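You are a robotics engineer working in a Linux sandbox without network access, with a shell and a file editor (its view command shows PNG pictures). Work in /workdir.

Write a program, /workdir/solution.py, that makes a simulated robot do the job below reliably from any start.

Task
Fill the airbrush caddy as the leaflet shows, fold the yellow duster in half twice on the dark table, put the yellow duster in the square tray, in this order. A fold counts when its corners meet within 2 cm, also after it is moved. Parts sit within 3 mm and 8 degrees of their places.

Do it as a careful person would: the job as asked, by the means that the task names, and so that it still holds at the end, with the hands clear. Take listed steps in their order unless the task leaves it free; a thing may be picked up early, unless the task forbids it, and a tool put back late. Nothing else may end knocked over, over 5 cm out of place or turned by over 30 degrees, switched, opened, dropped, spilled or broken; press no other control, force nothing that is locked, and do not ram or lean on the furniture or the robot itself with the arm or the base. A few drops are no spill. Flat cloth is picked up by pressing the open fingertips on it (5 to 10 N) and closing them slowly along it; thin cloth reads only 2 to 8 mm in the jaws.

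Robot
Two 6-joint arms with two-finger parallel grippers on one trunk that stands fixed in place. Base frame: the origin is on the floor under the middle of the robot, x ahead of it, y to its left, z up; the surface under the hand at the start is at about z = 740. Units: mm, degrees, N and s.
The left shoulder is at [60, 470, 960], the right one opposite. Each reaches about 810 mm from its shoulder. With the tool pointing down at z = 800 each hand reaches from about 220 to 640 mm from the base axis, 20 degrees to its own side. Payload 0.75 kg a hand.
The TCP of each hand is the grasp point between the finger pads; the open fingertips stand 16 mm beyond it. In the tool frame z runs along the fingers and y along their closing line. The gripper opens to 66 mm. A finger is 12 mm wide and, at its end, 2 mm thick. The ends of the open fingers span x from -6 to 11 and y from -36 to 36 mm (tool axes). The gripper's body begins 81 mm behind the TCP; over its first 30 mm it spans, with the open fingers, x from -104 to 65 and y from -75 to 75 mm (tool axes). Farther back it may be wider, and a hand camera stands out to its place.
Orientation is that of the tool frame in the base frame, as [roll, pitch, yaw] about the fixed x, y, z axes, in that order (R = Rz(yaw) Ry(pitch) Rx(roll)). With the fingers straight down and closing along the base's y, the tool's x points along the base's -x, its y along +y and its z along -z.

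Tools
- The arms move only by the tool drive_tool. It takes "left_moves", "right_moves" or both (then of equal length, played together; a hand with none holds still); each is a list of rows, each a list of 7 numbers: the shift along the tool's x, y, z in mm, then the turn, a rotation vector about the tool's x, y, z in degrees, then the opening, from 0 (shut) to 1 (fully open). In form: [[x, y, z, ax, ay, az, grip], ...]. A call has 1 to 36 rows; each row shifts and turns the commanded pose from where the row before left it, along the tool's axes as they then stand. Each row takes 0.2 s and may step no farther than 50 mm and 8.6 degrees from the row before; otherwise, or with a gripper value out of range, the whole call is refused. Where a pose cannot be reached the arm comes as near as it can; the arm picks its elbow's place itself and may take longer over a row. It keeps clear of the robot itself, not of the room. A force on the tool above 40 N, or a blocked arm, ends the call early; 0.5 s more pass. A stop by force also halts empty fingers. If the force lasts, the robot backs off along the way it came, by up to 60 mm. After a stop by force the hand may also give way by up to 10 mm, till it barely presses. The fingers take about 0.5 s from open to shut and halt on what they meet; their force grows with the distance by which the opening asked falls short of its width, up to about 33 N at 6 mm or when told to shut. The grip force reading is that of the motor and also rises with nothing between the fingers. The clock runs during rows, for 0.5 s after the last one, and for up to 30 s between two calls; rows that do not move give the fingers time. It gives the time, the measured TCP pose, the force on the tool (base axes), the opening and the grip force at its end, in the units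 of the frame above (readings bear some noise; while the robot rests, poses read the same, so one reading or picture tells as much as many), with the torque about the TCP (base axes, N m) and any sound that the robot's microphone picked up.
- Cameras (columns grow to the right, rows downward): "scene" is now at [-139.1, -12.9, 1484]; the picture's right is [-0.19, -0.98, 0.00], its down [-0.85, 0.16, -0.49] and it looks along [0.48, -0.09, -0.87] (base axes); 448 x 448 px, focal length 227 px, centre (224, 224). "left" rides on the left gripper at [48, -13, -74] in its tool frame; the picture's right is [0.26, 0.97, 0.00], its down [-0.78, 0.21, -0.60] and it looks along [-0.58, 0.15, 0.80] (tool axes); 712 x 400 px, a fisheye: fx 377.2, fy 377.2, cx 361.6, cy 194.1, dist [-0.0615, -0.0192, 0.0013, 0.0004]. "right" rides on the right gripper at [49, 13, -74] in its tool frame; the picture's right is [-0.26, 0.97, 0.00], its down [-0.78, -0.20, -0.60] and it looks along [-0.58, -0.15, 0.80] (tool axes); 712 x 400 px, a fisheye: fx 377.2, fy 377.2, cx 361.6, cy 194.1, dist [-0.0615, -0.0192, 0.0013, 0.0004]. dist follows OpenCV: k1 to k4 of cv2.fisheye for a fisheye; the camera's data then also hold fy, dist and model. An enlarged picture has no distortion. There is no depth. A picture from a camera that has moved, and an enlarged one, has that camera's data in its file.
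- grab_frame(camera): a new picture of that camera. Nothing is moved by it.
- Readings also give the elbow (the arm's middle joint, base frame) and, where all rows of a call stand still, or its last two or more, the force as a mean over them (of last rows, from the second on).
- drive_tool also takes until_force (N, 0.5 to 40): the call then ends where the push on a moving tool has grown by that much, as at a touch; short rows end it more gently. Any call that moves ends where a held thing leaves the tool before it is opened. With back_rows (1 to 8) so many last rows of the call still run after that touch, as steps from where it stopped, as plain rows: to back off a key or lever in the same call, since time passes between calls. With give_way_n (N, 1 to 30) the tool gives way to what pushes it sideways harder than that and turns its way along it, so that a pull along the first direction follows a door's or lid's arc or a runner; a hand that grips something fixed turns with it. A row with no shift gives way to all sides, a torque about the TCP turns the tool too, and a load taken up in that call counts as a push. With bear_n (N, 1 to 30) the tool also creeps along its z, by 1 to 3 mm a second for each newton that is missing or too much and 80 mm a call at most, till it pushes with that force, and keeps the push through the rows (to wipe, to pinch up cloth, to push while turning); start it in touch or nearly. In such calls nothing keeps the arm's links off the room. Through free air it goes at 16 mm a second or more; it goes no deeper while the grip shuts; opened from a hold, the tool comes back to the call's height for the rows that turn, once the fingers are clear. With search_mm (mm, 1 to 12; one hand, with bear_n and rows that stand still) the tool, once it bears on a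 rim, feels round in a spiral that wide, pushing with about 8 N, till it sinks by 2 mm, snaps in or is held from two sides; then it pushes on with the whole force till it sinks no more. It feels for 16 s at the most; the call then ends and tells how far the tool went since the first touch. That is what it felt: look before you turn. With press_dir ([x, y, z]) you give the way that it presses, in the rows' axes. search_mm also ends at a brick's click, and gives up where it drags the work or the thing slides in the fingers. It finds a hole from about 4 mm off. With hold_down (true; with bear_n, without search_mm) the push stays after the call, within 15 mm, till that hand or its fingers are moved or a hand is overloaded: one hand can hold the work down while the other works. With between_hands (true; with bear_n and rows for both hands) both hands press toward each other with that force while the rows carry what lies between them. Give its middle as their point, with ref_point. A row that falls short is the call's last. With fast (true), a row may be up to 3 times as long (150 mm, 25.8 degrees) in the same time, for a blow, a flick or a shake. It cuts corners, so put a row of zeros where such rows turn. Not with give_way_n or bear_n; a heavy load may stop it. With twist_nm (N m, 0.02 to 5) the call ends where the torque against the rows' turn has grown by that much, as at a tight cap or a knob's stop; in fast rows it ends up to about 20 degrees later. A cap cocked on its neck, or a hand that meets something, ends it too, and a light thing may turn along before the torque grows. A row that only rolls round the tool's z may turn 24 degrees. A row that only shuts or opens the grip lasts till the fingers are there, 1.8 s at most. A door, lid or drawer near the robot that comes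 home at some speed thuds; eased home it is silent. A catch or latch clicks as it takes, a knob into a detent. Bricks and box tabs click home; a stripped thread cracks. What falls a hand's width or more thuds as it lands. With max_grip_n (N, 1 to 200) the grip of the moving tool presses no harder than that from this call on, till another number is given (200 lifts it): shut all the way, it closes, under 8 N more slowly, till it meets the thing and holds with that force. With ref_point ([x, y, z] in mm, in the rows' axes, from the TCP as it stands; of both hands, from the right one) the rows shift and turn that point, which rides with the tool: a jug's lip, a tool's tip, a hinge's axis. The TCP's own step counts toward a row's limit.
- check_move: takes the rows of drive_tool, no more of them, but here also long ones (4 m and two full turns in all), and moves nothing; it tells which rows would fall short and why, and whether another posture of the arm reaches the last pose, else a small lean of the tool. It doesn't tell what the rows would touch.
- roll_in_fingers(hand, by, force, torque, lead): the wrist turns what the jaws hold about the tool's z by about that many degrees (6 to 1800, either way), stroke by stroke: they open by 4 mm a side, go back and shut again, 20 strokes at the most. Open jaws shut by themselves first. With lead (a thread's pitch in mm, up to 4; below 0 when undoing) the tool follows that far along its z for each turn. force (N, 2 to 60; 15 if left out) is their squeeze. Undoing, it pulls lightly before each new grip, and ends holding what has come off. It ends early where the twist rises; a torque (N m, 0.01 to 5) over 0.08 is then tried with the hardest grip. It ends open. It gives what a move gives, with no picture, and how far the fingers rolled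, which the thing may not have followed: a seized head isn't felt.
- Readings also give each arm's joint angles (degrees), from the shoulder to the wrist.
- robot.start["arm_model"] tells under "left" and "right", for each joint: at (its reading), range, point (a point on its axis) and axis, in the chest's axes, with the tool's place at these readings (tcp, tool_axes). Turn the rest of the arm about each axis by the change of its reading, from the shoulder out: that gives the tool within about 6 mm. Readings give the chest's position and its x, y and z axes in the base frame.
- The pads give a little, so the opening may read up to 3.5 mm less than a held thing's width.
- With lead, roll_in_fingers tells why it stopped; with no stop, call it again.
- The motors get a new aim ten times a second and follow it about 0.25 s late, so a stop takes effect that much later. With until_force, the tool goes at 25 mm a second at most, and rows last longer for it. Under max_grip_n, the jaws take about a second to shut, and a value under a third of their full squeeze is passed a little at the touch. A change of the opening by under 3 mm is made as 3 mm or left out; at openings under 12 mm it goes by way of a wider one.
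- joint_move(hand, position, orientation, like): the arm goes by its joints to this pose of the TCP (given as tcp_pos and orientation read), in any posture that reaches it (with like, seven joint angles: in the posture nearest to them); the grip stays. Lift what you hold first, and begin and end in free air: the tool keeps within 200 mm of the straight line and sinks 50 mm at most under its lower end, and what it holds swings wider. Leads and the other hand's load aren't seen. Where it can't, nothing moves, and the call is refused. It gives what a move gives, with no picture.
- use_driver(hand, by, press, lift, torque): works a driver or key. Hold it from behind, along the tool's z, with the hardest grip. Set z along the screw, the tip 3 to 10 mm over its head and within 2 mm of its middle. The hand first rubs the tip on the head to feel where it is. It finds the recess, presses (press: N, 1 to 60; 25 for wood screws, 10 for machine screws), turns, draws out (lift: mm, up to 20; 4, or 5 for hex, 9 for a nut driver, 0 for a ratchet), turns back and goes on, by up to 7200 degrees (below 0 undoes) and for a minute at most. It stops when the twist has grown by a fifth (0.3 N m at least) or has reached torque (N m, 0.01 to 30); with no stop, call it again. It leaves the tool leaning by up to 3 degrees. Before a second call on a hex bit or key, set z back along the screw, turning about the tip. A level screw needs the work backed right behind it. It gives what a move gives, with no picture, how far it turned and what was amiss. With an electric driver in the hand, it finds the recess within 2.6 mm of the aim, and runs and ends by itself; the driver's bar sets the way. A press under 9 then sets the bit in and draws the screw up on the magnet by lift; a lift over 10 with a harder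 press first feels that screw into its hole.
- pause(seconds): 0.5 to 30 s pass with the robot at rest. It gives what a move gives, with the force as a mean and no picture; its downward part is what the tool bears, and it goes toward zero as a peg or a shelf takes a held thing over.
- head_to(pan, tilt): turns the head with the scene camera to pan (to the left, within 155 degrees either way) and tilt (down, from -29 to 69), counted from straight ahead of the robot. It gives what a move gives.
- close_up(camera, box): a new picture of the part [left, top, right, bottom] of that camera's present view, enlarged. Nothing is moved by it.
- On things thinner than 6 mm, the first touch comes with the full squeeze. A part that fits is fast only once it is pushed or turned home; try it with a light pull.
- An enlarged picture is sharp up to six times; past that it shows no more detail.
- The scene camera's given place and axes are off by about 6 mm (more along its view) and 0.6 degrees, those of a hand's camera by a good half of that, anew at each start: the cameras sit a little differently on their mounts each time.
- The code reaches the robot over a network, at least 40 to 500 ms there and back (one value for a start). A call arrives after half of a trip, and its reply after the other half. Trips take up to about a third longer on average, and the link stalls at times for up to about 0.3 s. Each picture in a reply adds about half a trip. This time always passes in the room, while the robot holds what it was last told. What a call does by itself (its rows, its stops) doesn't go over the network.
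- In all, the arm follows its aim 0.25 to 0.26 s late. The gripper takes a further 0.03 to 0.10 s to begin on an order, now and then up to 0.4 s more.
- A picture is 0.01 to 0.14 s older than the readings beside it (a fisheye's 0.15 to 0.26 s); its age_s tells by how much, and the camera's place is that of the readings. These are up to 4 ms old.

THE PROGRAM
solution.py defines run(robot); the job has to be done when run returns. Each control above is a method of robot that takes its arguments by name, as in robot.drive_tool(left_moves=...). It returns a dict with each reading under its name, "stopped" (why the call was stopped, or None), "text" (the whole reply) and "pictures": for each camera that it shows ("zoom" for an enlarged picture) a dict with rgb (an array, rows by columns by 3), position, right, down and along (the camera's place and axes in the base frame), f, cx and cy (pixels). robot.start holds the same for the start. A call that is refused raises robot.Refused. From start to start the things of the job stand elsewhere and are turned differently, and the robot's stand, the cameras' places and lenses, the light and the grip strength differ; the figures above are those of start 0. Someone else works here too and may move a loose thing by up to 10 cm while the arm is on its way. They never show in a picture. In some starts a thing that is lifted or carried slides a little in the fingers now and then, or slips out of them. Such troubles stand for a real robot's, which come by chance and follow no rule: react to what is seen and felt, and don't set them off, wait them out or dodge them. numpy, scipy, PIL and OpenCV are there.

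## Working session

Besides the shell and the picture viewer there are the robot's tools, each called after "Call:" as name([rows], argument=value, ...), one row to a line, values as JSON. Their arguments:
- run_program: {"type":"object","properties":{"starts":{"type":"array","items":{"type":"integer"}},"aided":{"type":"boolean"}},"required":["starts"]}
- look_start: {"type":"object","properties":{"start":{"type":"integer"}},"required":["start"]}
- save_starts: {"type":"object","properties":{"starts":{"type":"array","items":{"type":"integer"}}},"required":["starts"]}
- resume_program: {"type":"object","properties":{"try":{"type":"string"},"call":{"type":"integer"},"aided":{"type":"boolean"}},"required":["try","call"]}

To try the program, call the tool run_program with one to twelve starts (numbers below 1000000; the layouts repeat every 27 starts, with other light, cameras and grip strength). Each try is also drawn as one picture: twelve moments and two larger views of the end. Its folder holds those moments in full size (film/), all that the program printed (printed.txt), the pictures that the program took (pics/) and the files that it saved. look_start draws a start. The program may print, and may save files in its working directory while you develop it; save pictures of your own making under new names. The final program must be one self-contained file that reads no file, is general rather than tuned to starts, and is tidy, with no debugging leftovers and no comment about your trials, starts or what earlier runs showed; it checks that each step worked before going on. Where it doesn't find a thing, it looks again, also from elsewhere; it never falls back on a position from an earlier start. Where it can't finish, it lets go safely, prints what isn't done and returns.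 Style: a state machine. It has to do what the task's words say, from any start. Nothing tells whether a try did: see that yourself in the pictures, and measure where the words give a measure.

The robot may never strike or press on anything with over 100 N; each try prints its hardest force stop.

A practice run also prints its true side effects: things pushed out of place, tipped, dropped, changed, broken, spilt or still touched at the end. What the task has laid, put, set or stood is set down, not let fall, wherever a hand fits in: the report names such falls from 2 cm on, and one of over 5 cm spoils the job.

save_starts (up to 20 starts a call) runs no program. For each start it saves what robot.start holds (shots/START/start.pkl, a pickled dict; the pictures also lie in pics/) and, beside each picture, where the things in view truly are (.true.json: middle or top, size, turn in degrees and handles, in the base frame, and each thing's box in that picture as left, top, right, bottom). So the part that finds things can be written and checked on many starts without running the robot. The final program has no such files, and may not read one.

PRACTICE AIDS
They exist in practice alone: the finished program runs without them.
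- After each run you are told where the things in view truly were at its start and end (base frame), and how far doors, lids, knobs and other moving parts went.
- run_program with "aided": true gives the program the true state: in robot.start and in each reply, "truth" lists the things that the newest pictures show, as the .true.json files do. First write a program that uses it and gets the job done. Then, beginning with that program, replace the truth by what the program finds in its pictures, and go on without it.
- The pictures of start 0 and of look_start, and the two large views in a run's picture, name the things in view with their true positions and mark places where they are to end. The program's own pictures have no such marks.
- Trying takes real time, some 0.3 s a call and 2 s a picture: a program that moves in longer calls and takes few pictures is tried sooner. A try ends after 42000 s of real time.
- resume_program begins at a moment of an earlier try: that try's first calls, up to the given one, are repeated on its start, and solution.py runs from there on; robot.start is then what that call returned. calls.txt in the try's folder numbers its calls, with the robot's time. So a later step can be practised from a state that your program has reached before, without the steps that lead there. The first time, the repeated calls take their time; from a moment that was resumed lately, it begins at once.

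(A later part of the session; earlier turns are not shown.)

```bash
cd /workdir && cat src/35_scene.py src/50_plan.py
```

```text
# --------------------------------------------------------------- the scene

class Head:
    """The scene camera, with the correction that makes the table level in its pictures."""
    DOUBT = spread(7, 0.7)

    def __init__(self, link):
        self.link, self.correction, self.tones = link, np.eye(4), np.float32([5.25, -0.04, 0])
        self.f = link.robot.start['pictures']['scene']['f']
        self.eye = np.array(link.robot.start['pictures']['scene']['position'])

    def survey(self, target, columns=3, rows=2, f=1200):
        """Turn to a point and join enlarged pictures into one view."""
        way = target - self.eye
        self.link.call('head_to', pan=float(bearing(way)), tilt=float(np.clip(90 - angle(way, -Z), 0, 68)))
        tile = int(round(448 * self.f / f))
        left, top = 224 - columns * tile // 2, 224 - rows * tile // 2
        boxes = [[left + i * tile, top + j * tile, left + (i + 1) * tile, top + (j + 1) * tile]
                 for j in range(rows) for i in range(columns)]
        view = self.stitch([self.link.call('close_up', camera='scene', box=box)['pictures']['zoom'] for box in boxes], columns)
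        self.T = view.T
        return view

    def glance(self, points):
        """One enlarged picture that holds the points, without turning the head."""
        uv = View(np.zeros((1, 1, 3), np.uint8), self.f, (224, 224), self.T).project(points)
        half = max(np.ptp(uv, axis=0).max() / 2 + 2, 38)
        centre = np.clip((uv.min(0) + uv.max(0)) / 2, half, 448 - half)
        box = np.r_[centre - half, centre + half].astype(int).tolist()
        view = self.stitch([self.link.call('close_up', camera='scene', box=box)['pictures']['zoom']], 1)
        balance(view, self.tones)
        return view

    def stitch(self, tiles, columns):
        """Join tiles, each brought to the exposure of its neighbours."""
        def gain(a, b):
            return np.median((a.mean(0) + 2) / (b.mean(0) + 2))
        images = [tile['rgb'].astype(np.float32) for tile in tiles]
        for k, image in enumerate(images):
            gains = [gain(images[k - columns][-2:], image[:2])] if k >= columns else []
            if k % columns:
                gains.append(gain(images[k - 1][:, -2:].swapaxes(0, 1), image[:, :2].swapaxes(0, 1)))
            image *= np.mean(gains or 1)
        rgb = np.vstack([np.hstack(images[k:k + columns]) for k in range(0, len(images), columns)])
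        first = tiles[0]
        return View(rgb.clip(0, 255).astype(np.uint8), first['f'], (first['cx'], first['cy']),
                    camera_pose(first) @ self.correction)

    def confirms(self, view, world):
        """Whether the caddy is still where it was."""
        caddy = world.caddy
        found = search(caddy, view, spread([2, 2, 0.3], [0.05, 0.05, 1]), world.others())
        return found.found > 0.5 and norm(twist_between(caddy.T, found.T) * (1, 1, 0, 0, 0, 2)) < 2

    def level(self, view, caddy):
        """Fit the caddy and its board, and correct the camera so that they lie flat. Gives the caddy's pose."""
        both = Compound([(CADDY, np.eye(4)), (BOARD, BOARD_FROM_CADDY)], (-91, 0, 0), 230)
        for shape, reaches in ((CADDY, (7, 5, 3.5, 2.5)), (both, (5, 3.5, 2.5, 2, 1.5)), (both, (2, 1.5))):
            H = lever(caddy[:3, 3] - view.eye)
            doubt = H @ self.DOUBT @ H.T + spread([60, 60, 0.1], [0.01, 0.01, 10])
            found = fit(Thing('caddy', shape, caddy), [view], doubt, reaches=reaches)
            if found.found < 0.4:
                raise Trouble('the caddy is not seen')
            error = self.DOUBT @ H.T @ np.linalg.solve(doubt, twist_between(caddy, found.T))
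            level = twisted(view.T, -error)
            seen = level @ inverse(view.T) @ found.T
            caddy = pose(turn(Z * bearing(seen[:3, 0])), (*seen[:2, 3], BOARD_Z))
            self.correction, view.T = self.correction @ inverse(view.T) @ level, level
        return caddy


def find_caddy(view):
    """The rough pose of the caddy, by the pattern of its holes and rings seen from above."""
    low, step, half = np.array([200, -600]), 2.0, 66
    flat = tones(view.from_above(low, (900, 800), BOARD_Z + Caddy.TOP, step)[0]) * View.EDGE_WEIGHTS
    cells = np.dstack(np.meshgrid(*[np.arange(-half, half + 1) * step] * 2, [0], indexing='ij'))
    best = (-1, None)
    for heading in range(-45, 46, 3):
        local = cells @ turn(Z * heading)
        on_top = CADDY.rack.distance(local + Z) < 0
        pattern = np.zeros(local.shape, np.float32)
        for _, ring, place, radius in KIT.values():
            out = norm(local[..., :2] - place) - radius
            pattern[out < Caddy.RING_WIDTH] = np.subtract(TONES[ring][0], TONES['wood'][0]) * View.EDGE_WEIGHTS
            pattern[out < 0] = (-0.6, 0, 0)
        pattern[on_top] -= pattern[on_top].mean(0)
        mask = on_top.astype(np.float32)
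        mean, square = (cv2.filter2D(image, -1, mask / mask.sum()) for image in (flat, flat * flat))
        match = sum(cv2.filter2D(flat[..., k], -1, pattern[..., k] * mask) for k in range(3))
        match /= np.sqrt(((square - mean * mean).sum(-1) + 0.01) * mask.sum() * (pattern[on_top] ** 2).sum())
        cell = np.unravel_index(match.argmax(), match.shape)
        if match[cell] > best[0]:
            best = (match[cell], pose(turn(Z * heading), (*(low + np.array(cell) * step), BOARD_Z)))
    note('caddy match', best[0])  # dev
    if best[0] < 0.4:
        raise Trouble('the caddy is not seen')
    return best[1]


def board_tones(view, world):
    """The board's tones in a view: the reference for that camera's colours."""
    grid = np.stack(np.meshgrid(np.linspace(-160, 10, 18), np.linspace(-140, 140, 28), 0), -1).reshape(-1, 3)
    points = carry(world.board.T, grid)
    points = points[view.visible(points, world.others())]
    if len(points) < 40:
        return None
    return np.median(sample(view.sharp, view.project(points)), 0) / View.EDGE_WEIGHTS


def balance(view, reference):
    """Set a view's reference tones; its exposure is the one that best explains the backdrops."""
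    pixels = view.sharp[::12, ::12].reshape(-1, 3) / View.EDGE_WEIGHTS - reference
    exposures = np.arange(-0.6, 0.61, 0.05, dtype=np.float32)[:, None] * np.float32(X)
    fitness = [np.log(Colours(pixels - exposure).backdrop).mean() - exposure[0] ** 2 for exposure in exposures]
    view.balance = reference + exposures[np.argmax(fitness)]


def attitudes(shape):
    """Rotations in which a part may be found, each with a cost for being unusual."""
    if shape is AIRBRUSH:
        return [(turn(Z * heading) @ turn(X * roll), 0.02) for heading in range(0, 360, 6) for roll in (0, 180)]
    return [(np.eye(3), 0)] + [(turn(Z * heading) @ turn(Y * tilt), cost)
                               for tilt, step, cost in ((24, 45, 0.08), (90, 15, 0.08)) for heading in range(0, 360, step)]


def lowered(world, thing, eye):
    """A thing moved along the line of sight to where it rests on something."""
    way = (thing.middle - eye) / (eye[2] - thing.middle[2])
    points = carry(thing.T, thing.shape.surface(4)[0])
    drops = points[:, 2].min() - TABLE_Z - np.arange(0, 40, 0.5)
    gaps = np.min([floor.distance(points + drops[:, None, None] * way).min(1) for floor in world.floors], 0)
    first = np.argmax(gaps > -1.5)
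    return thing.at(shifted(thing.T, way * drops[first + np.argmax(np.minimum(gaps[first:first + 4], -0.1))]))


def wobble(world, thing):
    """How many mm a thing is from standing steadily on what lies under it."""
    points = carry(thing.T, thing.shape.surface(3)[0])
    gaps = np.min([floor.distance(points) for floor in world.floors], 0)
    weight = carry(thing.T, thing.shape.middle + Y * 16 * (thing.shape is AIRBRUSH))
    for gap in range(1, 12):
        feet = points[gaps < gap, :2].astype(np.float32)
        if len(feet) > 2 and cv2.pointPolygonTest(cv2.convexHull(feet), tuple(weight[:2]), False) >= 0:
            break
    return gap


def merit_of(view, thing, others=()):
    """How well a thing at a pose explains a view: about 1 where it is right."""
    inside, around = view.colour_match(thing, others)
    thing.why = (view.edge_match(thing, others), inside, around)  # dev
    return view.edge_match(thing, others) + 0.7 * (min(inside, 0.75) - around)


FAINT_COLOURS = ('black', 'brass', 'steel')


class Finder:
    """Finds loose parts anywhere in a view by their colours and outlines."""

    def __init__(self, view, world):
        self.view, self.world = view, world
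        self.shrink = max(1.6 * view.scale(view.on_plane(view.size / 2, BOARD_Z)), 1)
        small = cv2.resize(view.rgb, None, fx=1 / self.shrink, fy=1 / self.shrink, interpolation=cv2.INTER_AREA)
        self.colours = Colours(tones(small) - view.balance)
        uv = (np.dstack(np.indices(small.shape[:2])[::-1]) + 0.5) * self.shrink
        ground = view.on_plane(uv, BOARD_Z + 20)
        self.open = ((world.reachable(ground) | world.reachable(view.on_plane(uv, TABLE_Z)))
                     * np.where(world.caddy.distance(ground - 10 * Z) < 0, 0.4, 1))
        self.sure = []

    def spots(self, material, count):
        """Places in the picture with a patch of a colour."""
        likeness = self.colours[material]
        score = (cv2.GaussianBlur(likeness, (0, 0), 3) - cv2.GaussianBlur(likeness, (0, 0), 12)) * self.open
        spots = (np.array([cell[::-1] for cell in peaks(score, 8, 40) if score[cell] > 0.04]).reshape(-1, 2) + 0.5) * self.shrink
        return spots[self.view.visible(self.view.on_plane(spots, TABLE_Z - 5), self.sure)][:count] if len(spots) else []

    def matches(self, name, uv, key):
        """The best fits of a part whose key colour is near a pixel, each with its merit."""
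        view, shape, reach = self.view, shape_of(name), 17
        centre = view.on_plane(uv, BOARD_Z + 10)
        scale = view.scale(centre)
        patch = Patch(view, uv, (1.6 * shape.reach + reach + 5) * scale, scale)
        points, materials = shape.surface(3)
        anchor, rough = points[materials == key].mean(0), []
        for rotation, cost in attitudes(shape):
            lying_cup = key == 'steel' and rotation[2, 2] < 0.5
            thing = Thing(name, shape, pose(rotation, centre - rotation @ (shape.middle if lying_cup else anchor)))
            score = (cv2.GaussianBlur(patch.edge_score(*view.trace(thing.T, *view.outline(thing)), reach * scale), (0, 0), 1)
                     + 0.4 * patch.colour_score(*view.coloured(thing), reach * scale))
            cell = peaks(score, 1, 1)[0]
            shift = view.on_plane(uv + patch.shifts(score)[cell], centre[2]) - centre
            rough.append((score[cell] - cost, thing.at(shifted(thing.T, shift)), cost))
        rough.sort(key=lambda match: -match[0])
        fits = [self.refined(thing, cost) for merit, thing, cost in rough[:4] if merit > max(0.3, rough[0][0] - 0.15)]
        if shape is AIRBRUSH and fits:
            best = max(fits, key=lambda match: match[0])[1]
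            rolled = [best.at(best.T @ pose(turn(X * roll))) for roll in range(0, 360, 15)]
            rolled = [thing for thing in rolled if -0.5 < thing.T[2, 1] < 0.75]
            rolled.sort(key=lambda thing: 0.02 * wobble(self.world, lowered(self.world, thing, view.eye)) - merit_of(view, thing))
            fits += [self.refined(thing, 0.02) for thing in rolled[:6]]
        return fits

    def refined(self, thing, cost):
        view = self.view
        doubt = spread([4, 4, 1], 7 if cost else 1.5)
        found = fit(lowered(self.world, thing, view.eye), [view], doubt, reaches=(7, 5, 3.5, 2.5, 2, 1.5))
        thing = lowered(self.world, thing.at(found.T), view.eye)
        sight = np.r_[unit(thing.middle - view.eye), 0, 0, 0] * (4 if cost else 1)
        thing.plain = not cost
        thing.doubt = (np.linalg.inv(np.linalg.inv(doubt) + found.information / 20) + spread([2, 2, 1], 0.7)
                       + np.outer(sight, sight))
        cost += 0.025 * max(wobble(self.world, thing) - 2, 0) + 0.15 * (self.world.caddy.distance(thing.middle - 25 * Z) < 0)
        return merit_of(view, thing, self.sure) - cost - (not self.world.reachable(thing.middle)), thing

    def find(self, names):
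        """Give each part the best match that no other part has taken."""
        taken, matches = [part for part in self.world.parts.values() if part.name not in names], []
        self.sure = list(taken)
        for name in sorted(names, key=lambda name: (key_colour(name) in FAINT_COLOURS, -shape_of(name).reach)):
            key = key_colour(name)
            own = [match for uv in self.spots(key, 10 if key in FAINT_COLOURS else 4) for match in self.matches(name, uv, key)]
            self.sure += [thing for merit, thing in sorted(own, key=lambda match: -match[0])[:1] if merit > 1.05 and key != 'steel']
            matches += own
        found = {}
        self.all = matches  # dev
        for merit, thing in sorted(matches, key=lambda match: -match[0]):
            core = carry(thing.T, thing.shape.surface(5)[0] * 0.7 + thing.shape.middle * 0.3)
            if merit > 0.6 and thing.name not in found and all(other.distance(core).min() > 0 for other in taken):
                found[thing.name] = thing
                thing.merit = merit  # dev
                taken.append(thing)
        return found


class Flat:
    """A thin thing with a closed outline in its xy plane."""

    def __init__(self, outline):
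        self.outline, self.middle, self.reach = outline, outline.mean(0), 0

    def edges(self, eye, step):
        return self.outline, unit(np.roll(self.outline, -2, 0) - np.roll(self.outline, 2, 0))


def yellow_outline(view, low, high, height):
    """The outline of the largest yellow patch in a rectangle at one height, and its area."""
    flat, covered = view.from_above(low, high, height, 1)
    image = tones(cv2.GaussianBlur(flat, (0, 0), 0.8)) - view.balance
    mask = cv2.morphologyEx(np.uint8(Colours(image).yellowness * covered > 0.5), cv2.MORPH_OPEN, np.ones((3, 3), np.uint8))
    # The sheen on a fold is paler than the rest.
    mask |= cv2.morphologyEx(mask, cv2.MORPH_CLOSE, np.ones((15, 15), np.uint8)) & (image[..., 2] > 0.22) & (image[..., 0] > -0.1)
    contours = cv2.findContours(mask, cv2.RETR_EXTERNAL, cv2.CHAIN_APPROX_NONE)[0]
    if not contours or max(map(cv2.contourArea, contours)) < 150:
        raise Trouble('the duster is not seen')
    contour = max(contours, key=cv2.contourArea)
    return np.c_[contour[:, 0, ::-1] + low, np.full(len(contour), height)], cv2.contourArea(contour)


def cloth_rim(view, near, reach=50):
    """The duster's outline round a place."""
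    return yellow_outline(view, near[:2] - reach, near[:2] + reach, near[2])[0]


def cloth_corner(view, near, outward, reach=50):
    """The duster's corner that points outward, sought round a place."""
    rim, outward = cloth_rim(view, near, reach), unit(outward)
    along = rim @ outward
    corner = rim[along > along.max() - 1].mean(0) + outward
    if abs(corner - near).max() > reach - 3 or not view.visible(corner + np.outer((2, 4), outward), []).all():
< truncated lines 274-349 >
...f.caddy] + ([self.tray] if self.tray else [])

    def place(self, name):
        """The pose of a part when it is in the caddy."""
        if name == 'airbrush':
            return self.caddy.T @ Caddy.GROOVE
        return self.caddy.T @ pose(position=(*KIT[name][2], Caddy.FLOOR))

    def error(self, part):
        """Distance and angle of a part from its place."""
        goal = self.place(part.name)
        turned = norm(twist_between(goal, part.T)[3:]) if part.name == 'airbrush' else angle(part.T[:3, 2], goal[:3, 2])
        return norm(part.middle - part.at(goal).middle), turned

    def reachable(self, points):
        """Whether points are over the open table tops."""
        x, y, _ = np.moveaxis(carry(inverse(self.caddy.T), points), -1, 0)
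        return (x > -300) & (x < np.where(y > -165, 170, 25))

    def others(self, name=None):
        return [part for part in self.parts.values() if part.name != name]

    def clearance(self, poses, cloud, skip=None, off_walls=0):
        """Least distance of a cloud in the tool frame from everything, for each pose.
        The fingertips may come three times as near to what things stand on."""
        points = (cloud @ np.swapaxes(poses[:, :3, :3], 1, 2) + poses[:, None, :3, 3]).reshape(-1, 3)
        gap = np.full(len(points), 40.0)
        low = np.flatnonzero(points[:, 2] < TABLE_Z + 130)
        for thing in self.floors:
            gap[low] = np.minimum(gap[low], thing.distance(points[low]))
        gap *= np.tile(np.where(abs(cloud[:, 2] - Fingers.TIP + 4) < 7, 3, 1), len(poses))
        for thing in self.others(skip):
            near = low[((points[low] - thing.middle) ** 2).sum(1) < (thing.shape.reach + 30) ** 2]
            gap[near] = np.minimum(gap[near], thing.distance(points[near]))
        for thing in self.walls:
            gap[thing.distance(points) < off_walls] = -1
        return gap.reshape(len(poses), -1).min(1)

    def has_room(self, part):
        """Whether a part would lie flat at its pose, with room round it."""
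        points = carry(part.T, part.shape.surface(8)[0])
        on_board = self.board.distance(points * (1, 1, 0) + Z * (BOARD_Z - 5)) < 0
        return on_board.all() == on_board.any() and all(other.distance(points).min() > 14 for other in self.others(part.name) + [self.caddy])

    def free_spots(self, skip):
        """Roomy places on the board, or failing that on the duster, to put a part down for a new grip."""
        grid = np.stack(np.meshgrid(np.arange(-140, 0, 20), np.arange(-120, 121, 20), 0), -1).reshape(-1, 3)
        spots = [(point, 0) for point in carry(self.board.T, grid)]
        if self.duster is not None:
            middle = self.duster.middle
            spots += [(middle + (x, y, 0), 3) for x in range(-90, 91, 30) for y in range(-90, 91, 30)]
        points = np.array([point for point, _ in spots])
        room = np.min([thing.distance(points + 15 * Z) for thing in self.others(skip) + [self.caddy]], 0)
        chosen = []
        for index in np.argsort([extra * 30 - min(gap, 70) for gap, (_, extra) in zip(room, spots)]):
            if room[index] > 32 and all(norm(points[index] - other) > 75 for other, _ in chosen):
                chosen.append(spots[index])
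        return chosen


PLAY = 8.0      # how much wider than a part the fingers open
PAD = np.array([3.5, 0, Fingers.TIP - 3.7])     # the point of the pads that a part's axis runs through
OVER_GROOVE = 3.7       # the fingertips are on the caddy before the airbrush is at the bottom of its groove


def hand_cloud(arm, opening):
    return np.vstack([Fingers(opening).points(), hand_points(arm.side)])


class Holds:
    """The ways to hold a part, or only a given one: tool poses in its frame, widths and costs."""

    def __init__(self, shape, only=None):
        self.spins = np.array([pose(turn(Z * spin)) for spin in range(0, 1 if shape is AIRBRUSH else 360, 10)])
        if only:
            self.T, self.width, self.cost = only[0][None], np.array([only[1]]), np.zeros(1)
            return
        if shape is AIRBRUSH:
            leans, rolls = range(40, 141, 10), range(0, 360, 10)
            grips = [(BARREL_AXIS, 6.3, height, extra) for height, extra in ((-11, 0), (2, 0.3), (-28, 1.5), (36, 2))]
            grips.append((VALVE_AXIS, 5.5, 18, 2.5))
            options = [(grip, roll, side * lean) for grip in grips[:4] for roll in rolls for lean in leans for side in (1, -1)]
            options += [(grips[4], roll, lean) for roll in (0, 180) for lean in range(-180, 180, 10)]
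        else:
            shoulder = shape.z[shape.r > shape.radius - 0.3].max()
            grips = [(np.eye(4), shape.radius, shoulder - below, extra) for below, extra in ((8, 0), (4, 0.5), (14, 0.3))]
            if shape.height > shoulder + 15:
                grips.append((np.eye(4), 8.2, shoulder + 10, 3))
            leans = (0, 8, 16, 24, 32, 38, 43, 47, 51, 55, 60, 67, 78, 90)
            options = [(grip, 0, lean) for grip in grips for lean in sorted({*leans, *np.negative(leans)})]
        T = np.array([axis @ pose(pointing(roll, lean), Z * height) @ pose(position=-PAD)
                      for (axis, _, height, _), roll, lean in options])
        width, cost = np.array([(2 * grip[1], grip[3]) for grip, _, _ in options]).T
        clouds = {w: np.vstack([Fingers(w + PLAY).points(), hand_points(1), hand_points(-1)]) for w in set(width)}
        free = np.array([shape.distance(carry(tool, clouds[w])).min() > 2 for tool, w in zip(T, width)])
        self.T, self.width, self.cost = T[free], width[free], cost[free]


def posture_cost(arm, poses):
    """How awkward tool poses are for the arm; infinite where it can't take them."""
    q = arm.calibration.joints(poses)
    margin = arm.margin(q)
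    cost = (np.maximum(1 - margin / (20, 6, 10, 40, 14, 14), 0) ** 2).sum(-1) * 3
    cost += (q[..., 3] / 110) ** 2 + (q[..., 5] / 170) ** 2
    return np.where(margin.min(-1) > 0, cost, np.inf)


def best_tools(world, arm, part, holds, wanted, needs_view):
    """For each wanted hold of a part at its pose: the least cost and the tool pose that has it."""
    poses = part.T @ holds.spins[:, None] @ holds.T[None]
    lean = np.arccos(np.clip(-poses[..., 2, 2], -1, 1)) / RAD
    camera_dip = -np.arcsin(np.clip(poses[..., 2, 0], -1, 1)) / RAD
    askew = np.arcsin(np.clip(abs(poses[..., 2, 1]), 0, 1)) / RAD
    cost = (lean / 40) ** 2 + (askew / 8) ** 2 + needs_view * np.minimum(np.maximum(camera_dip - 12, 0) / 8, 3) ** 2
    cost[(lean > 62) | (askew > 40) | ~wanted] = np.inf
    open_ = np.isfinite(cost)
    cost[open_] += posture_cost(arm, poses[open_]) + 0.3 * posture_cost(arm, shifted(poses[open_], Z * 85))
    for width in set(holds.width):
        open_ = np.isfinite(cost) & (holds.width == width)
        if open_.any():
            gap = world.clearance(poses[open_], hand_cloud(arm, width + PLAY), part.name, 10)
            cost[open_] += np.where(gap > 2.5, np.maximum(10 - gap, 0) ** 2 / 8, np.inf)
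    best, columns = cost.argmin(0), np.arange(len(holds.T))
    return cost[best, columns], poses[best, columns]


class Move:
    """One arm takes a part with one hold from where it is to a goal."""

    def __init__(self, cost, arm, part, width, pick, goal, place, final):
        self.cost, self.arm, self.part, self.width = cost, arm, part, width
        self.pick, self.goal, self.place, self.final = pick, goal, place, final


class Planner:
    """Chooses the next move for a part: into its place, or to a spot from where that is easier."""
    DETOUR = 7.0

    def __init__(self, world, arms):
        self.world, self.arms, self.holds = world, arms, {}
        self.random = np.random.default_rng(0)

    def resting_poses(self, part, spot):
        """Poses in which a part may rest at a spot, each with the poses to let go at and their costs."""
        if part.shape is AIRBRUSH:
            flat = [pose(turn(Z * heading), spot + Z * BARREL.radius) for heading in range(30, 390, 30)]
            flat = [T for T in flat if self.world.has_room(part.at(T))]
            # Let go with its valve up, the airbrush rolls over by itself.
            return [(T, [(shifted(T, Z * roll / 12) @ pose(turn(X * roll)), roll / 25) for roll in (0, 25, 50, 68)])
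                    for T in flat]
        return [(pose(position=spot), [(pose(position=spot), 0)])]

    def next_move(self, part, failures):
        world = self.world
        if part.name not in self.holds:
            self.holds[part.name] = Holds(part.shape)
        holds = self.holds[part.name]
        every = np.ones(len(holds.T), bool)
        hold_cost = holds.cost + self.random.uniform(0, 1.5 * failures, len(holds.T))
        goal = shifted(world.place(part.name), Z * OVER_GROOVE * (part.shape is AIRBRUSH))
        picks = {arm: best_tools(world, arm, part, holds, every, True) for arm in self.arms}
        places = {arm: best_tools(world, arm, part.at(goal), holds, every, True) for arm in self.arms}

        def cheapest(arm, target, placing, extra, final):
            total = picks[arm][0] + placing[0] + hold_cost + extra + (arm is not self.arms[0])
            k = total.argmin()
            return Move(total[k], arm, part, holds.width[k], picks[arm][1][k], target, placing[1][k], final)

        best = min((cheapest(arm, goal, places[arm], 0, True) for arm in self.arms), key=lambda move: move.cost)
        floor = self.DETOUR + min(cost.min() for cost, _ in picks.values()) + min(cost.min() for cost, _ in places.values())
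        for spot, spot_cost in world.free_spots(part.name):
            for rest, releases in self.resting_poses(part, spot):
                if floor + spot_cost + 1.5 > best.cost:
                    continue
                onward = min((best_tools(world, arm, part.at(rest), holds, np.isfinite(places[arm][0]), True)[0]
                              + places[arm][0] + holds.cost).min() for arm in self.arms)
                for arm, (release, extra) in itertools.product(self.arms, releases):
                    extra += self.DETOUR + spot_cost + onward
                    placing = best_tools(world, arm, part.at(release), holds, picks[arm][0] + extra < best.cost, False)
                    best = min(best, cheapest(arm, release, placing, extra, False), key=lambda move: move.cost)
        if not np.isfinite(best.cost):
            raise Trouble(f'no way to take the {part.name}')
        return best

    def aside(self, arm):
        """A move that puts down, at a free spot, what the arm already holds."""
        held, moves = arm.held, []
        hold = Holds(held.shape, (inverse(held.T), arm.opening + 1))
        for spot, spot_cost in self.world.free_spots(held.name):
            for _, releases in self.resting_poses(held, spot):
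                for release, extra in releases:
                    (cost,), (tool,) = best_tools(self.world, arm, held.at(release), hold, np.ones(1, bool), False)
                    moves.append(Move(cost + spot_cost + extra, arm, held, hold.width[0], None, release, tool, False))
        best = min(moves, key=lambda move: move.cost, default=None)
        if best is None or not np.isfinite(best.cost):
            raise Trouble(f'no place to put the {held.name} down')
        return best


def raised(T, height):
    return shifted(T, Z * np.maximum(height - T[..., 2, 3], 0)[..., None])


def travel_route(world, arm, goal, opening, margin=12):
    """Up, across and down to a pose, as low as there is room for the hand and its load."""
    cloud = hand_cloud(arm, max(arm.opening, opening))
    if arm.held:
        cloud = np.vstack([cloud, carry(arm.held.T, arm.held.shape.surface(9)[0])])
    start, calibration = arm.T, arm.calibration
    heights = np.arange(min(start[2, 3], goal[2, 3]), 1150, 15)
    for height, pull in sorted(itertools.product(heights, (0, 60, 130)), key=lambda way: way[0] + 0.7 * way[1]):
        a, b = raised(start, height), raised(goal, height)
        qa, qb = calibration.joints(a), calibration.joints(b)
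        if min(arm.margin(qa).min(), arm.margin(qb).min()) < -1.4:
            continue
        count = max(row_count(a, b, 0.9), int(abs(qb - qa).max() / 5.5) + 2, pull // 10)

        def across(share):
            poses = raised(calibration.tool(qa + (qb - qa) * share[:, None]), height)
            homeward = unit((arm.chain.shoulder - poses[:, :3, 3]) * (1, 1, 0))
            return shifted(poses, homeward * pull * np.sin(np.pi * share)[:, None])

        fine = across(np.linspace(0, 1, 3 * count))
        if arm.margin(calibration.joints(fine)).min() > -1.4 and world.clearance(fine, cloud).min() > margin:
            up = straight(start, a, 0.45) if a[2, 3] > start[2, 3] + 0.5 else fine[:0]
            down = straight(b, goal) if b[2, 3] > goal[2, 3] + 0.5 else fine[:0]
            return arm.route(np.concatenate([up, across(eased(count)), down])), len(up)
    raise Trouble('no free way for the hand')


def travel(world, arm, goal, opening=None, margin=12):
    """Go to a pose over everything; the fingers take their new opening on the way across."""
    now = arm.grip * arm.WIDEST
    opening = now if opening is None else opening
    route, rising = travel_route(world, arm, goal, opening, margin)
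    if not arm.aim_known:
        if rising:
            arm.follow(route[:rising], free=False)
        arm.jump(route[rising - 1] if rising else arm.q)
        route, rising = route[rising:], 0
    arm.follow(route, np.where(np.arange(len(route)) < rising, now, opening))


def clear_above(world, arm, T, cloud, skip=None, least=25):
    """The lowest pose straight above T where a cloud has room."""
    poses = shifted(np.tile(T, (14, 1, 1)), np.outer(least + 8 * np.arange(14), Z))
    return poses[np.argmax(np.r_[world.clearance(poses, cloud, skip)[:-1] > 14, True])]


def viewpoint(world, arm, target, distance, heading, lean=0, room=50):
    """A tool pose from which the hand camera sees a target, as near to the wished one as the arm allows."""
    options = np.array(list(itertools.product(range(-180, 180, 15), range(-50, 51, 10), (1, 1.25, 1.6, 2.1))))
    poses = np.tile(np.eye(4), (len(options), 1, 1))
    poses[:, :3, :3] = hinge(Z, options[:, 0]) @ hinge(-Y, options[:, 1]) @ pointing(0)
    sight = unit((-0.36, 0.12 * arm.side, 0.93)) * distance * options[:, 2:] + arm.calibration.mount[:3, 3]
    poses[:, :3, 3] = target - (poses[:, :3, :3] @ sight[..., None])[..., 0]
    cost = (posture_cost(arm, poses) + (wrap(options[:, 0] - heading) / 30) ** 2 + ((options[:, 1] - lean) / 20) ** 2
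            + 6 * (options[:, 2] - 1))
    cost[poses[:, 2, 3] < TABLE_Z + 95 + room] = np.inf
    order = np.argsort(cost)[:min(300, np.isfinite(cost).sum())]
    if len(order):
        order = order[world.clearance(poses[order], hand_cloud(arm, arm.WIDEST)) > min(room, 35)]
    if not len(order):
        raise Trouble('no pose to look from')
    return poses[order[0]]
```

```bash
cd /workdir && cat src/60_parts.py src/80_job.py
```

```text
# ------------------------------------------------------- handling the parts

def frame_round(thing, margin):
    """Points round a thing, to frame a picture."""
    points = carry(thing.T, thing.shape.surface(12)[0])
    return np.concatenate([points + step * margin for step in (X, -X, Y, -Y)])


def frame_at(point, half):
    return point + half * np.array([X + Y, X - Y, Y - X, -X - Y])


def park(world, arm):
    """Take a hand out to its side, where it hides nothing."""
    if not arm.parked:
        goal = pose(pointing(0), (330, 540 * arm.side, 1050))
        if world is None:
            arm.jump(arm.chain.joints(goal))
        else:
            travel(world, arm, goal, arm.WIDEST)
        arm.parked = True


def withdraw(world, arm):
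    """Lift an empty hand straight up from wherever it was left."""
    if arm.T[2, 3] < BOARD_Z + 110:
        way = straight(arm.T, raised(arm.T, BOARD_Z + 110), 0.3)
        reachable = np.cumprod(arm.margin(arm.calibration.joints(way)).min(1) > -1.4) > 0
        if reachable.any():
            arm.follow(arm.route(way[reachable]), free=False)


def hover(world, arm, target, distance, turned=0, lean=0):
    """Bring the hand camera over a target, at a distance that is safe for what is known of the arm."""
    heading = bearing(target - arm.chain.shoulder) + turned
    unsure = arm.uncertainty(viewpoint(world, arm, target, distance, heading, lean, 20))
    goal = viewpoint(world, arm, target, distance, heading, lean, min(10 + 3 * unsure, 80))
    travel(world, arm, goal, arm.WIDEST, min(12 + 2 * unsure, 35))


def calibrate(world, arm):
    """Learn how the hand truly lies from views of the caddy and of the fingertips."""
    target = carry(world.caddy.T, (10, 0, Caddy.TOP))
    frame = carry(world.caddy.T, list(itertools.product((-150, 110), (-150, 150), (15,))))
    views, fingertips = 0, False
    for turned, lean in ((0, 10), (50, 10), (-155, -25), (-40, 20), (20, 0), (0, 25)):
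        hover(world, arm, target, 250, turned, lean)
        fingertips = fingertips or arm.find_fingertips()
        view = arm.look(frame)
        if arm.observe(view, world.caddy, world.others()) is not None:
            views, reference = views + 1, board_tones(view, world)
            arm.tones = arm.tones if reference is None else reference
        note('calibrate', arm.name, views, fingertips, arm.tones, arm.calibration.state[:6])  # dev
        if views >= 3 and fingertips:
            break
    if not views:
        raise Trouble(f'the {arm.name} hand does not see the caddy')
    arm.calibrated = True


def calibrate_over_duster(world, arm, views):
    """Extend what is known of the arm to its postures over the duster."""
    for turned, lean in ((0, 0), (-50 * arm.side, 15), (40 * arm.side, -10))[:views]:
        hover(world, arm, world.duster.middle, 260, turned, lean)
        arm.observe(arm.look(world.duster.corners), world.duster.landmark(), world.others())


def examine(world, arm, name):
    """Find out from close by how a part lies."""
    part = world.parts[name]
    for turned in (0, -70 * arm.side, 50 * arm.side):
        hover(world, arm, part.middle, 130 + part.shape.reach, turned)
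        view = arm.look(frame_at(part.middle, part.shape.reach + 22))
        seen = Finder(view, world).find([name]).get(name)
        if seen is not None and norm(seen.middle - part.middle) < 40:
            seen.plain, world.parts[name] = True, seen
            return
    raise Trouble(f'the {name} is not where it was seen')


def matching_tool(tool, held, goal):
    """The tool pose nearest to `tool` that puts a held part at a goal pose."""
    if held.shape is AIRBRUSH:
        return goal @ inverse(held.T)
    rotation = swing(tool[:3, :3] @ held.T[:3, 2], goal[:3, 2]) @ tool[:3, :3]
    return pose(rotation, goal[:3, 3] - rotation @ held.T[:3, 3])


class Handler:
    """Carries out one move of a part."""
    SQUEEZE = 20
    DEPTH = Caddy.TOP - Caddy.FLOOR

    def __init__(self, world, move):
        self.world, self.move, self.arm, self.name = world, move, move.arm, move.part.name
        self.opening = move.width + PLAY

    def run(self):
        self.take()
        self.put()

    def put(self):
        self.bring()
        if self.move.final and self.name in KIT:
            self.seat()
        else:
            self.set_down()
        self.release()

    def sight(self, margin):
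        """Look at the part where it is expected, and note where it is."""
        arm, world, expected = self.arm, self.world, self.world.parts[self.name]
        view, others = arm.look(frame_round(expected, margin)), world.others(self.name) + [world.caddy]
        seen = arm.observe(view, expected, others)
        note('  merit', seen and merit_of(view, seen, others), seen and np.array(seen.why), view.balance)  # dev
        if seen is None or view.edge_match(seen, others) < 0.25:
            raise Trouble(f'the {self.name} is not where it was expected')
        world.parts[self.name] = seen
        return seen

    def take(self):
        arm, world, part = self.arm, self.world, self.move.part
        held = part.at(inverse(self.move.pick) @ part.T)
        unsure = arm.uncertainty(self.move.pick)
        tool, wide = self.move.pick, min(self.opening + 24, arm.WIDEST)
        travel(world, arm, clear_above(world, arm, tool, hand_cloud(arm, wide), least=38 + 3 * unsure), wide)
        tool = matching_tool(tool, held, self.sight(10 + 2 * unsure).T)
        arm.move(shifted(tool, Z * 24), self.opening)
        arm.settle(shifted(tool, Z * 24), within=1.5)
        part = self.sight(8)
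        tool = matching_tool(tool, held, part.T)
        arm.move(shifted(tool, Z), pace=0.3)
        arm.settle(tool, PAD, within=0.9)
        note('at grasp', unsure, arm.miss(tool, PAD))  # dev
        if norm(arm.miss(tool, PAD)) > 4:
            raise Trouble(f'the fingers do not get round the {self.name}')
        held = part.at(inverse(arm.T) @ part.T)
        arm.follow([arm.q] * 5, 0, False, max_grip_n=self.SQUEEZE)
        note('closed', arm.opening, self.move.width, arm.read('grasp_force'))  # dev
        if abs(arm.opening + 1 - self.move.width) > 3.5:
            arm.set_opening(self.opening)
            raise Trouble(f'the fingers did not close on the {self.name}')
        arm.held = held.at(shifted(held.T, -Y * held.middle[1])) if held.shape is not AIRBRUSH else held
        del world.parts[self.name]

    def inspect(self, doubt):
        """Measure, in one picture, the caddy and how the part sits in the fingers."""
        arm, world = self.arm, self.world
        arm.check_hold(self.move.width)
        load = arm.held.at(arm.T @ arm.held.T)
        frame = frame_round(load, 6)
        if self.move.final:
            frame = np.vstack([frame, self.move.goal[:3, 3] + [(x, y, 12) for x in (-42, 42) for y in (-55, 55)]])
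        view = arm.look(frame)
        if self.move.final and arm.observe(view, world.caddy, world.others() + [load], least=0.4) is None:
            raise Trouble('the caddy is not where it was')
        load = arm.held.at(arm.T @ arm.held.T)
        pad = lever(load.T[:3, 3] - carry(arm.T, PAD))
        doubt = pad @ spread(np.multiply((1, 0.4, 1), doubt), np.multiply((0.6, 2.5, 0.6), doubt), arm.T[:3, :3]) @ pad.T
        found = search(load, view, doubt, world.others() + [world.caddy])
        note('in hand', twist_between(arm.held.T, inverse(arm.T) @ found.T), round(found.found, 2), arm.opening)  # dev
        if found.found < 0.35:
            raise Trouble(f'the {self.name} is not seen in the fingers')
        arm.held = load.at(inverse(arm.T) @ found.T)

    def tool_at(self, height):
        """The tool pose that holds the part this high over its goal."""
        return shifted(matching_tool(self.move.place, self.arm.held, self.move.goal), Z * height)

    def height(self):
        return (self.arm.T @ self.arm.held.T)[2, 3] - self.move.goal[2, 3]

    def bring(self):
        arm, world = self.arm, self.world
        cloud = np.vstack([hand_cloud(arm, self.move.width), carry(arm.held.T, arm.held.shape.surface(9)[0])])
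        travel(world, arm, clear_above(world, arm, self.tool_at(0), cloud))
        self.inspect(2)

    def seat(self):
        """Line the part up over its hole and lower it to the bottom."""
        arm, depth = self.arm, self.DEPTH
        for attempt in range(4):
            arm.move(self.tool_at(depth + 6), pace=0.4)
            self.inspect(0.7)
            foot = arm.held.T[:3, 3]
            arm.move(self.tool_at(depth + 3), pace=0.3)
            arm.settle(self.tool_at(depth + 2.5), foot)
            note('over hole', arm.miss(self.tool_at(depth + 2.5), foot))  # dev
            arm.move(self.tool_at(depth - 6), pace=0.1, free=False)
            note('entered', self.height(), arm.miss(self.tool_at(0), foot), arm.read('wrist_force'))  # dev
            if self.height() > depth - 3 and attempt:
                arm.bear(6, search_mm=4)
                note('searched', self.height(), arm.miss(self.tool_at(0), foot), arm.link.readings['text'][:400])  # dev
            if 1 < self.height() < depth - 3:
                arm.move(self.tool_at(-2), pace=0.15, free=False)
                note('bottom', self.height(), arm.miss(self.tool_at(0), foot), arm.read('wrist_force'))  # dev
            if self.height() < 3:
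                return
        raise Trouble(f'the {self.name} does not go into its place')

    def set_down(self):
        """Lower the part until it stands."""
        arm = self.arm
        arm.move(self.tool_at(7), pace=0.4)
        self.inspect(0.7)
        arm.move(self.tool_at(3), pace=0.3)
        arm.settle(self.tool_at(2.5), arm.held.T[:3, 3], 0.6 if self.move.final else 1.5)
        arm.move(self.tool_at(-0.5), pace=0.1, free=False)
        note('set down', self.height(), arm.miss(self.tool_at(0), PAD))  # dev

    def release(self):
        """Open the fingers, draw back and see how the part has come to rest."""
        arm, world = self.arm, self.world
        arm.check_hold(self.move.width)
        expected = Thing(self.name, arm.held.shape, world.place(self.name) if self.move.final else self.move.goal)
        arm.follow([arm.q] * 3, np.linspace(self.move.width, self.opening, 3), False)
        arm.held, world.parts[self.name] = None, expected
        arm.move(clear_above(world, arm, arm.T, hand_cloud(arm, self.opening), least=30), pace=0.25)
        if self.move.final or self.name in KIT:
            self.sight(14)
        else:
            expected.plain = False


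# ----------------------------------------------------------------- the job

class Job:
    """The state machine. Each state is a method that gives the next state."""
    PARTS = ['airbrush', *KIT]
    WORK_AREA = [np.array([500, y, BOARD_Z]) for y in (130, -250, 480)]

    def __init__(self, robot):
        self.link = Link(robot)
        self.head, self.arms = Head(self.link), [Arm(self.link, name) for name in ('left', 'right')]
        self.world = self.planner = self.view = None
        self.placed, self.failures, self.undone = [], Counter(), []

    def run(self, state):
        while state is not None:
            save_job(self, state.__name__)  # dev
            try:
                state = state()
            except Trouble as trouble:
                note('TROUBLE', state.__name__, trouble)  # dev
                state = self.after(trouble, state)
        if self.undone:
            print('Not done:', '; '.join(self.undone))

    @property
    def waiting(self):
        """The parts that still have to go in, in the leaflet's order."""
        return [name for name in self.PARTS if name not in self.placed and self.failures[name] < 7]

    def after(self, trouble, state):
        """Count a failure and choose the state that recovers from it."""
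        if state == self.fill and self.waiting:
            self.failures[self.waiting[0]] += 1
            return self.free_hands
        self.failures[state.__name__] += 1
        if self.failures[state.__name__] < 4:
            return self.free_hands
        self.undone.append(str(trouble))
        return None

    def alone(self, arm):
        """Get one arm ready to work, with the other out of its way."""
        for other in self.arms:
            if other is not arm:
                park(self.world, other)
        if not arm.calibrated:
            calibrate(self.world, arm)
            if arm.side < 0 and self.world.duster is not None:
                calibrate_over_duster(self.world, arm, 2)
        return arm

    def look_over(self, target):
        """A view of the scene camera with both hands out of it."""
        for arm in self.arms:
            park(self.world, arm)
        view = self.head.survey(target)
        balance(view, self.head.tones)
        return view

    def locate_caddy(self):
        for target in self.WORK_AREA:
            view = self.look_over(target)
            try:
                if self.world is not None and self.head.confirms(view, self.world):
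                    return view
                caddy = self.head.level(view, find_caddy(view))
            except Trouble:
                continue
            if self.world is None:
                self.world = World(caddy)
                self.planner = Planner(self.world, self.arms)
            self.world.set_caddy(caddy)
            for name in self.placed:
                self.world.parts[name] = self.world.parts[name].at(self.world.place(name))
            reference = board_tones(view, self.world)
            self.head.tones = view.balance = self.head.tones if reference is None else reference
            return view
        raise Trouble('the caddy is not found')

    def survey(self):
        """Find the caddy, the duster and every part that is not yet in its place."""
        view = self.locate_caddy()
        world = self.world
        try:
            world.duster = Cloth(view)
        except Trouble:
            world.duster = None
        loose = [name for name in self.PARTS if name not in self.placed]
        world.parts = {name: world.parts[name] for name in self.placed}
        for name in loose:
            part = Thing(name, shape_of(name), world.place(name))
            if self.failures[name] and merit_of(view, part, world.others() + [world.caddy]) > 0.85:
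                world.parts[name] = part
        world.parts.update(Finder(view, world).find([name for name in loose if name not in world.parts]))
        return self.fill if all(name in world.parts for name in self.waiting) else self.seek

    def seek(self):
        """Look for missing parts to both sides, then from above with a hand camera."""
        world = self.world
        spots = carry(world.caddy.T, [(x, y, 0) for y in (0, 190, -190, -380) for x in (-190, -20)])
        for index, target in enumerate(self.WORK_AREA[1:] + list(spots)):
            missing = [name for name in self.waiting if name not in world.parts]
            if not missing:
                break
            if index < 2:
                view = self.look_over(target)
            else:
                arm = self.alone(self.arms[int(target[1] < -100)])
                hover(world, arm, target, 300)
                view = arm.look(frame_at(target, 130))
            world.parts.update(Finder(view, world).find(missing))
        return self.fill

    def fill(self):
        """Take the next part one move nearer to its place."""
        if not self.waiting:
            return self.finish
        name, world = self.waiting[0], self.world
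        if name not in world.parts:
            raise Trouble(f'the {name} is not found')
        if not world.parts[name].plain:
            examine(world, self.alone(self.arms[int(world.parts[name].middle[1] < -120)]), name)
        move = self.planner.next_move(world.parts[name], self.failures[name])
        note('PLAN', name, move.arm.name, move.final, move.cost, move.width, move.pick[:3, 2], move.goal[:3, 3], move.arm.calibration.joints(move.pick), move.arm.calibration.joints(move.place))  # dev
        self.alone(move.arm)
        Handler(world, move).run()
        self.failures[name] += 0.5
        off, turned = world.error(world.parts[name])
        note('RESULT', name, round(off, 1), round(turned, 1))  # dev
        if off < 2.7 and turned < 6:
            world.parts[name] = world.parts[name].at(world.place(name))
            self.placed.append(name)
        return self.fill

    def free_hands(self):
        """Put down what a hand still holds and draw it back."""
        for arm in self.arms:
            if arm.held is not None and arm.opening > 5:
                Handler(self.world, self.planner.aside(arm)).put()
            arm.held = None
            if not arm.parked and self.world is not None:
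                withdraw(self.world, arm)
        return self.survey

    def finish(self):
        for arm in self.arms:
            park(self.world, arm)
        self.undone += [f'the {name} is not in the caddy' for name in self.PARTS if name not in self.placed]
        return None


def run(robot):
    job = Job(robot)
    job.run(job.survey)
```

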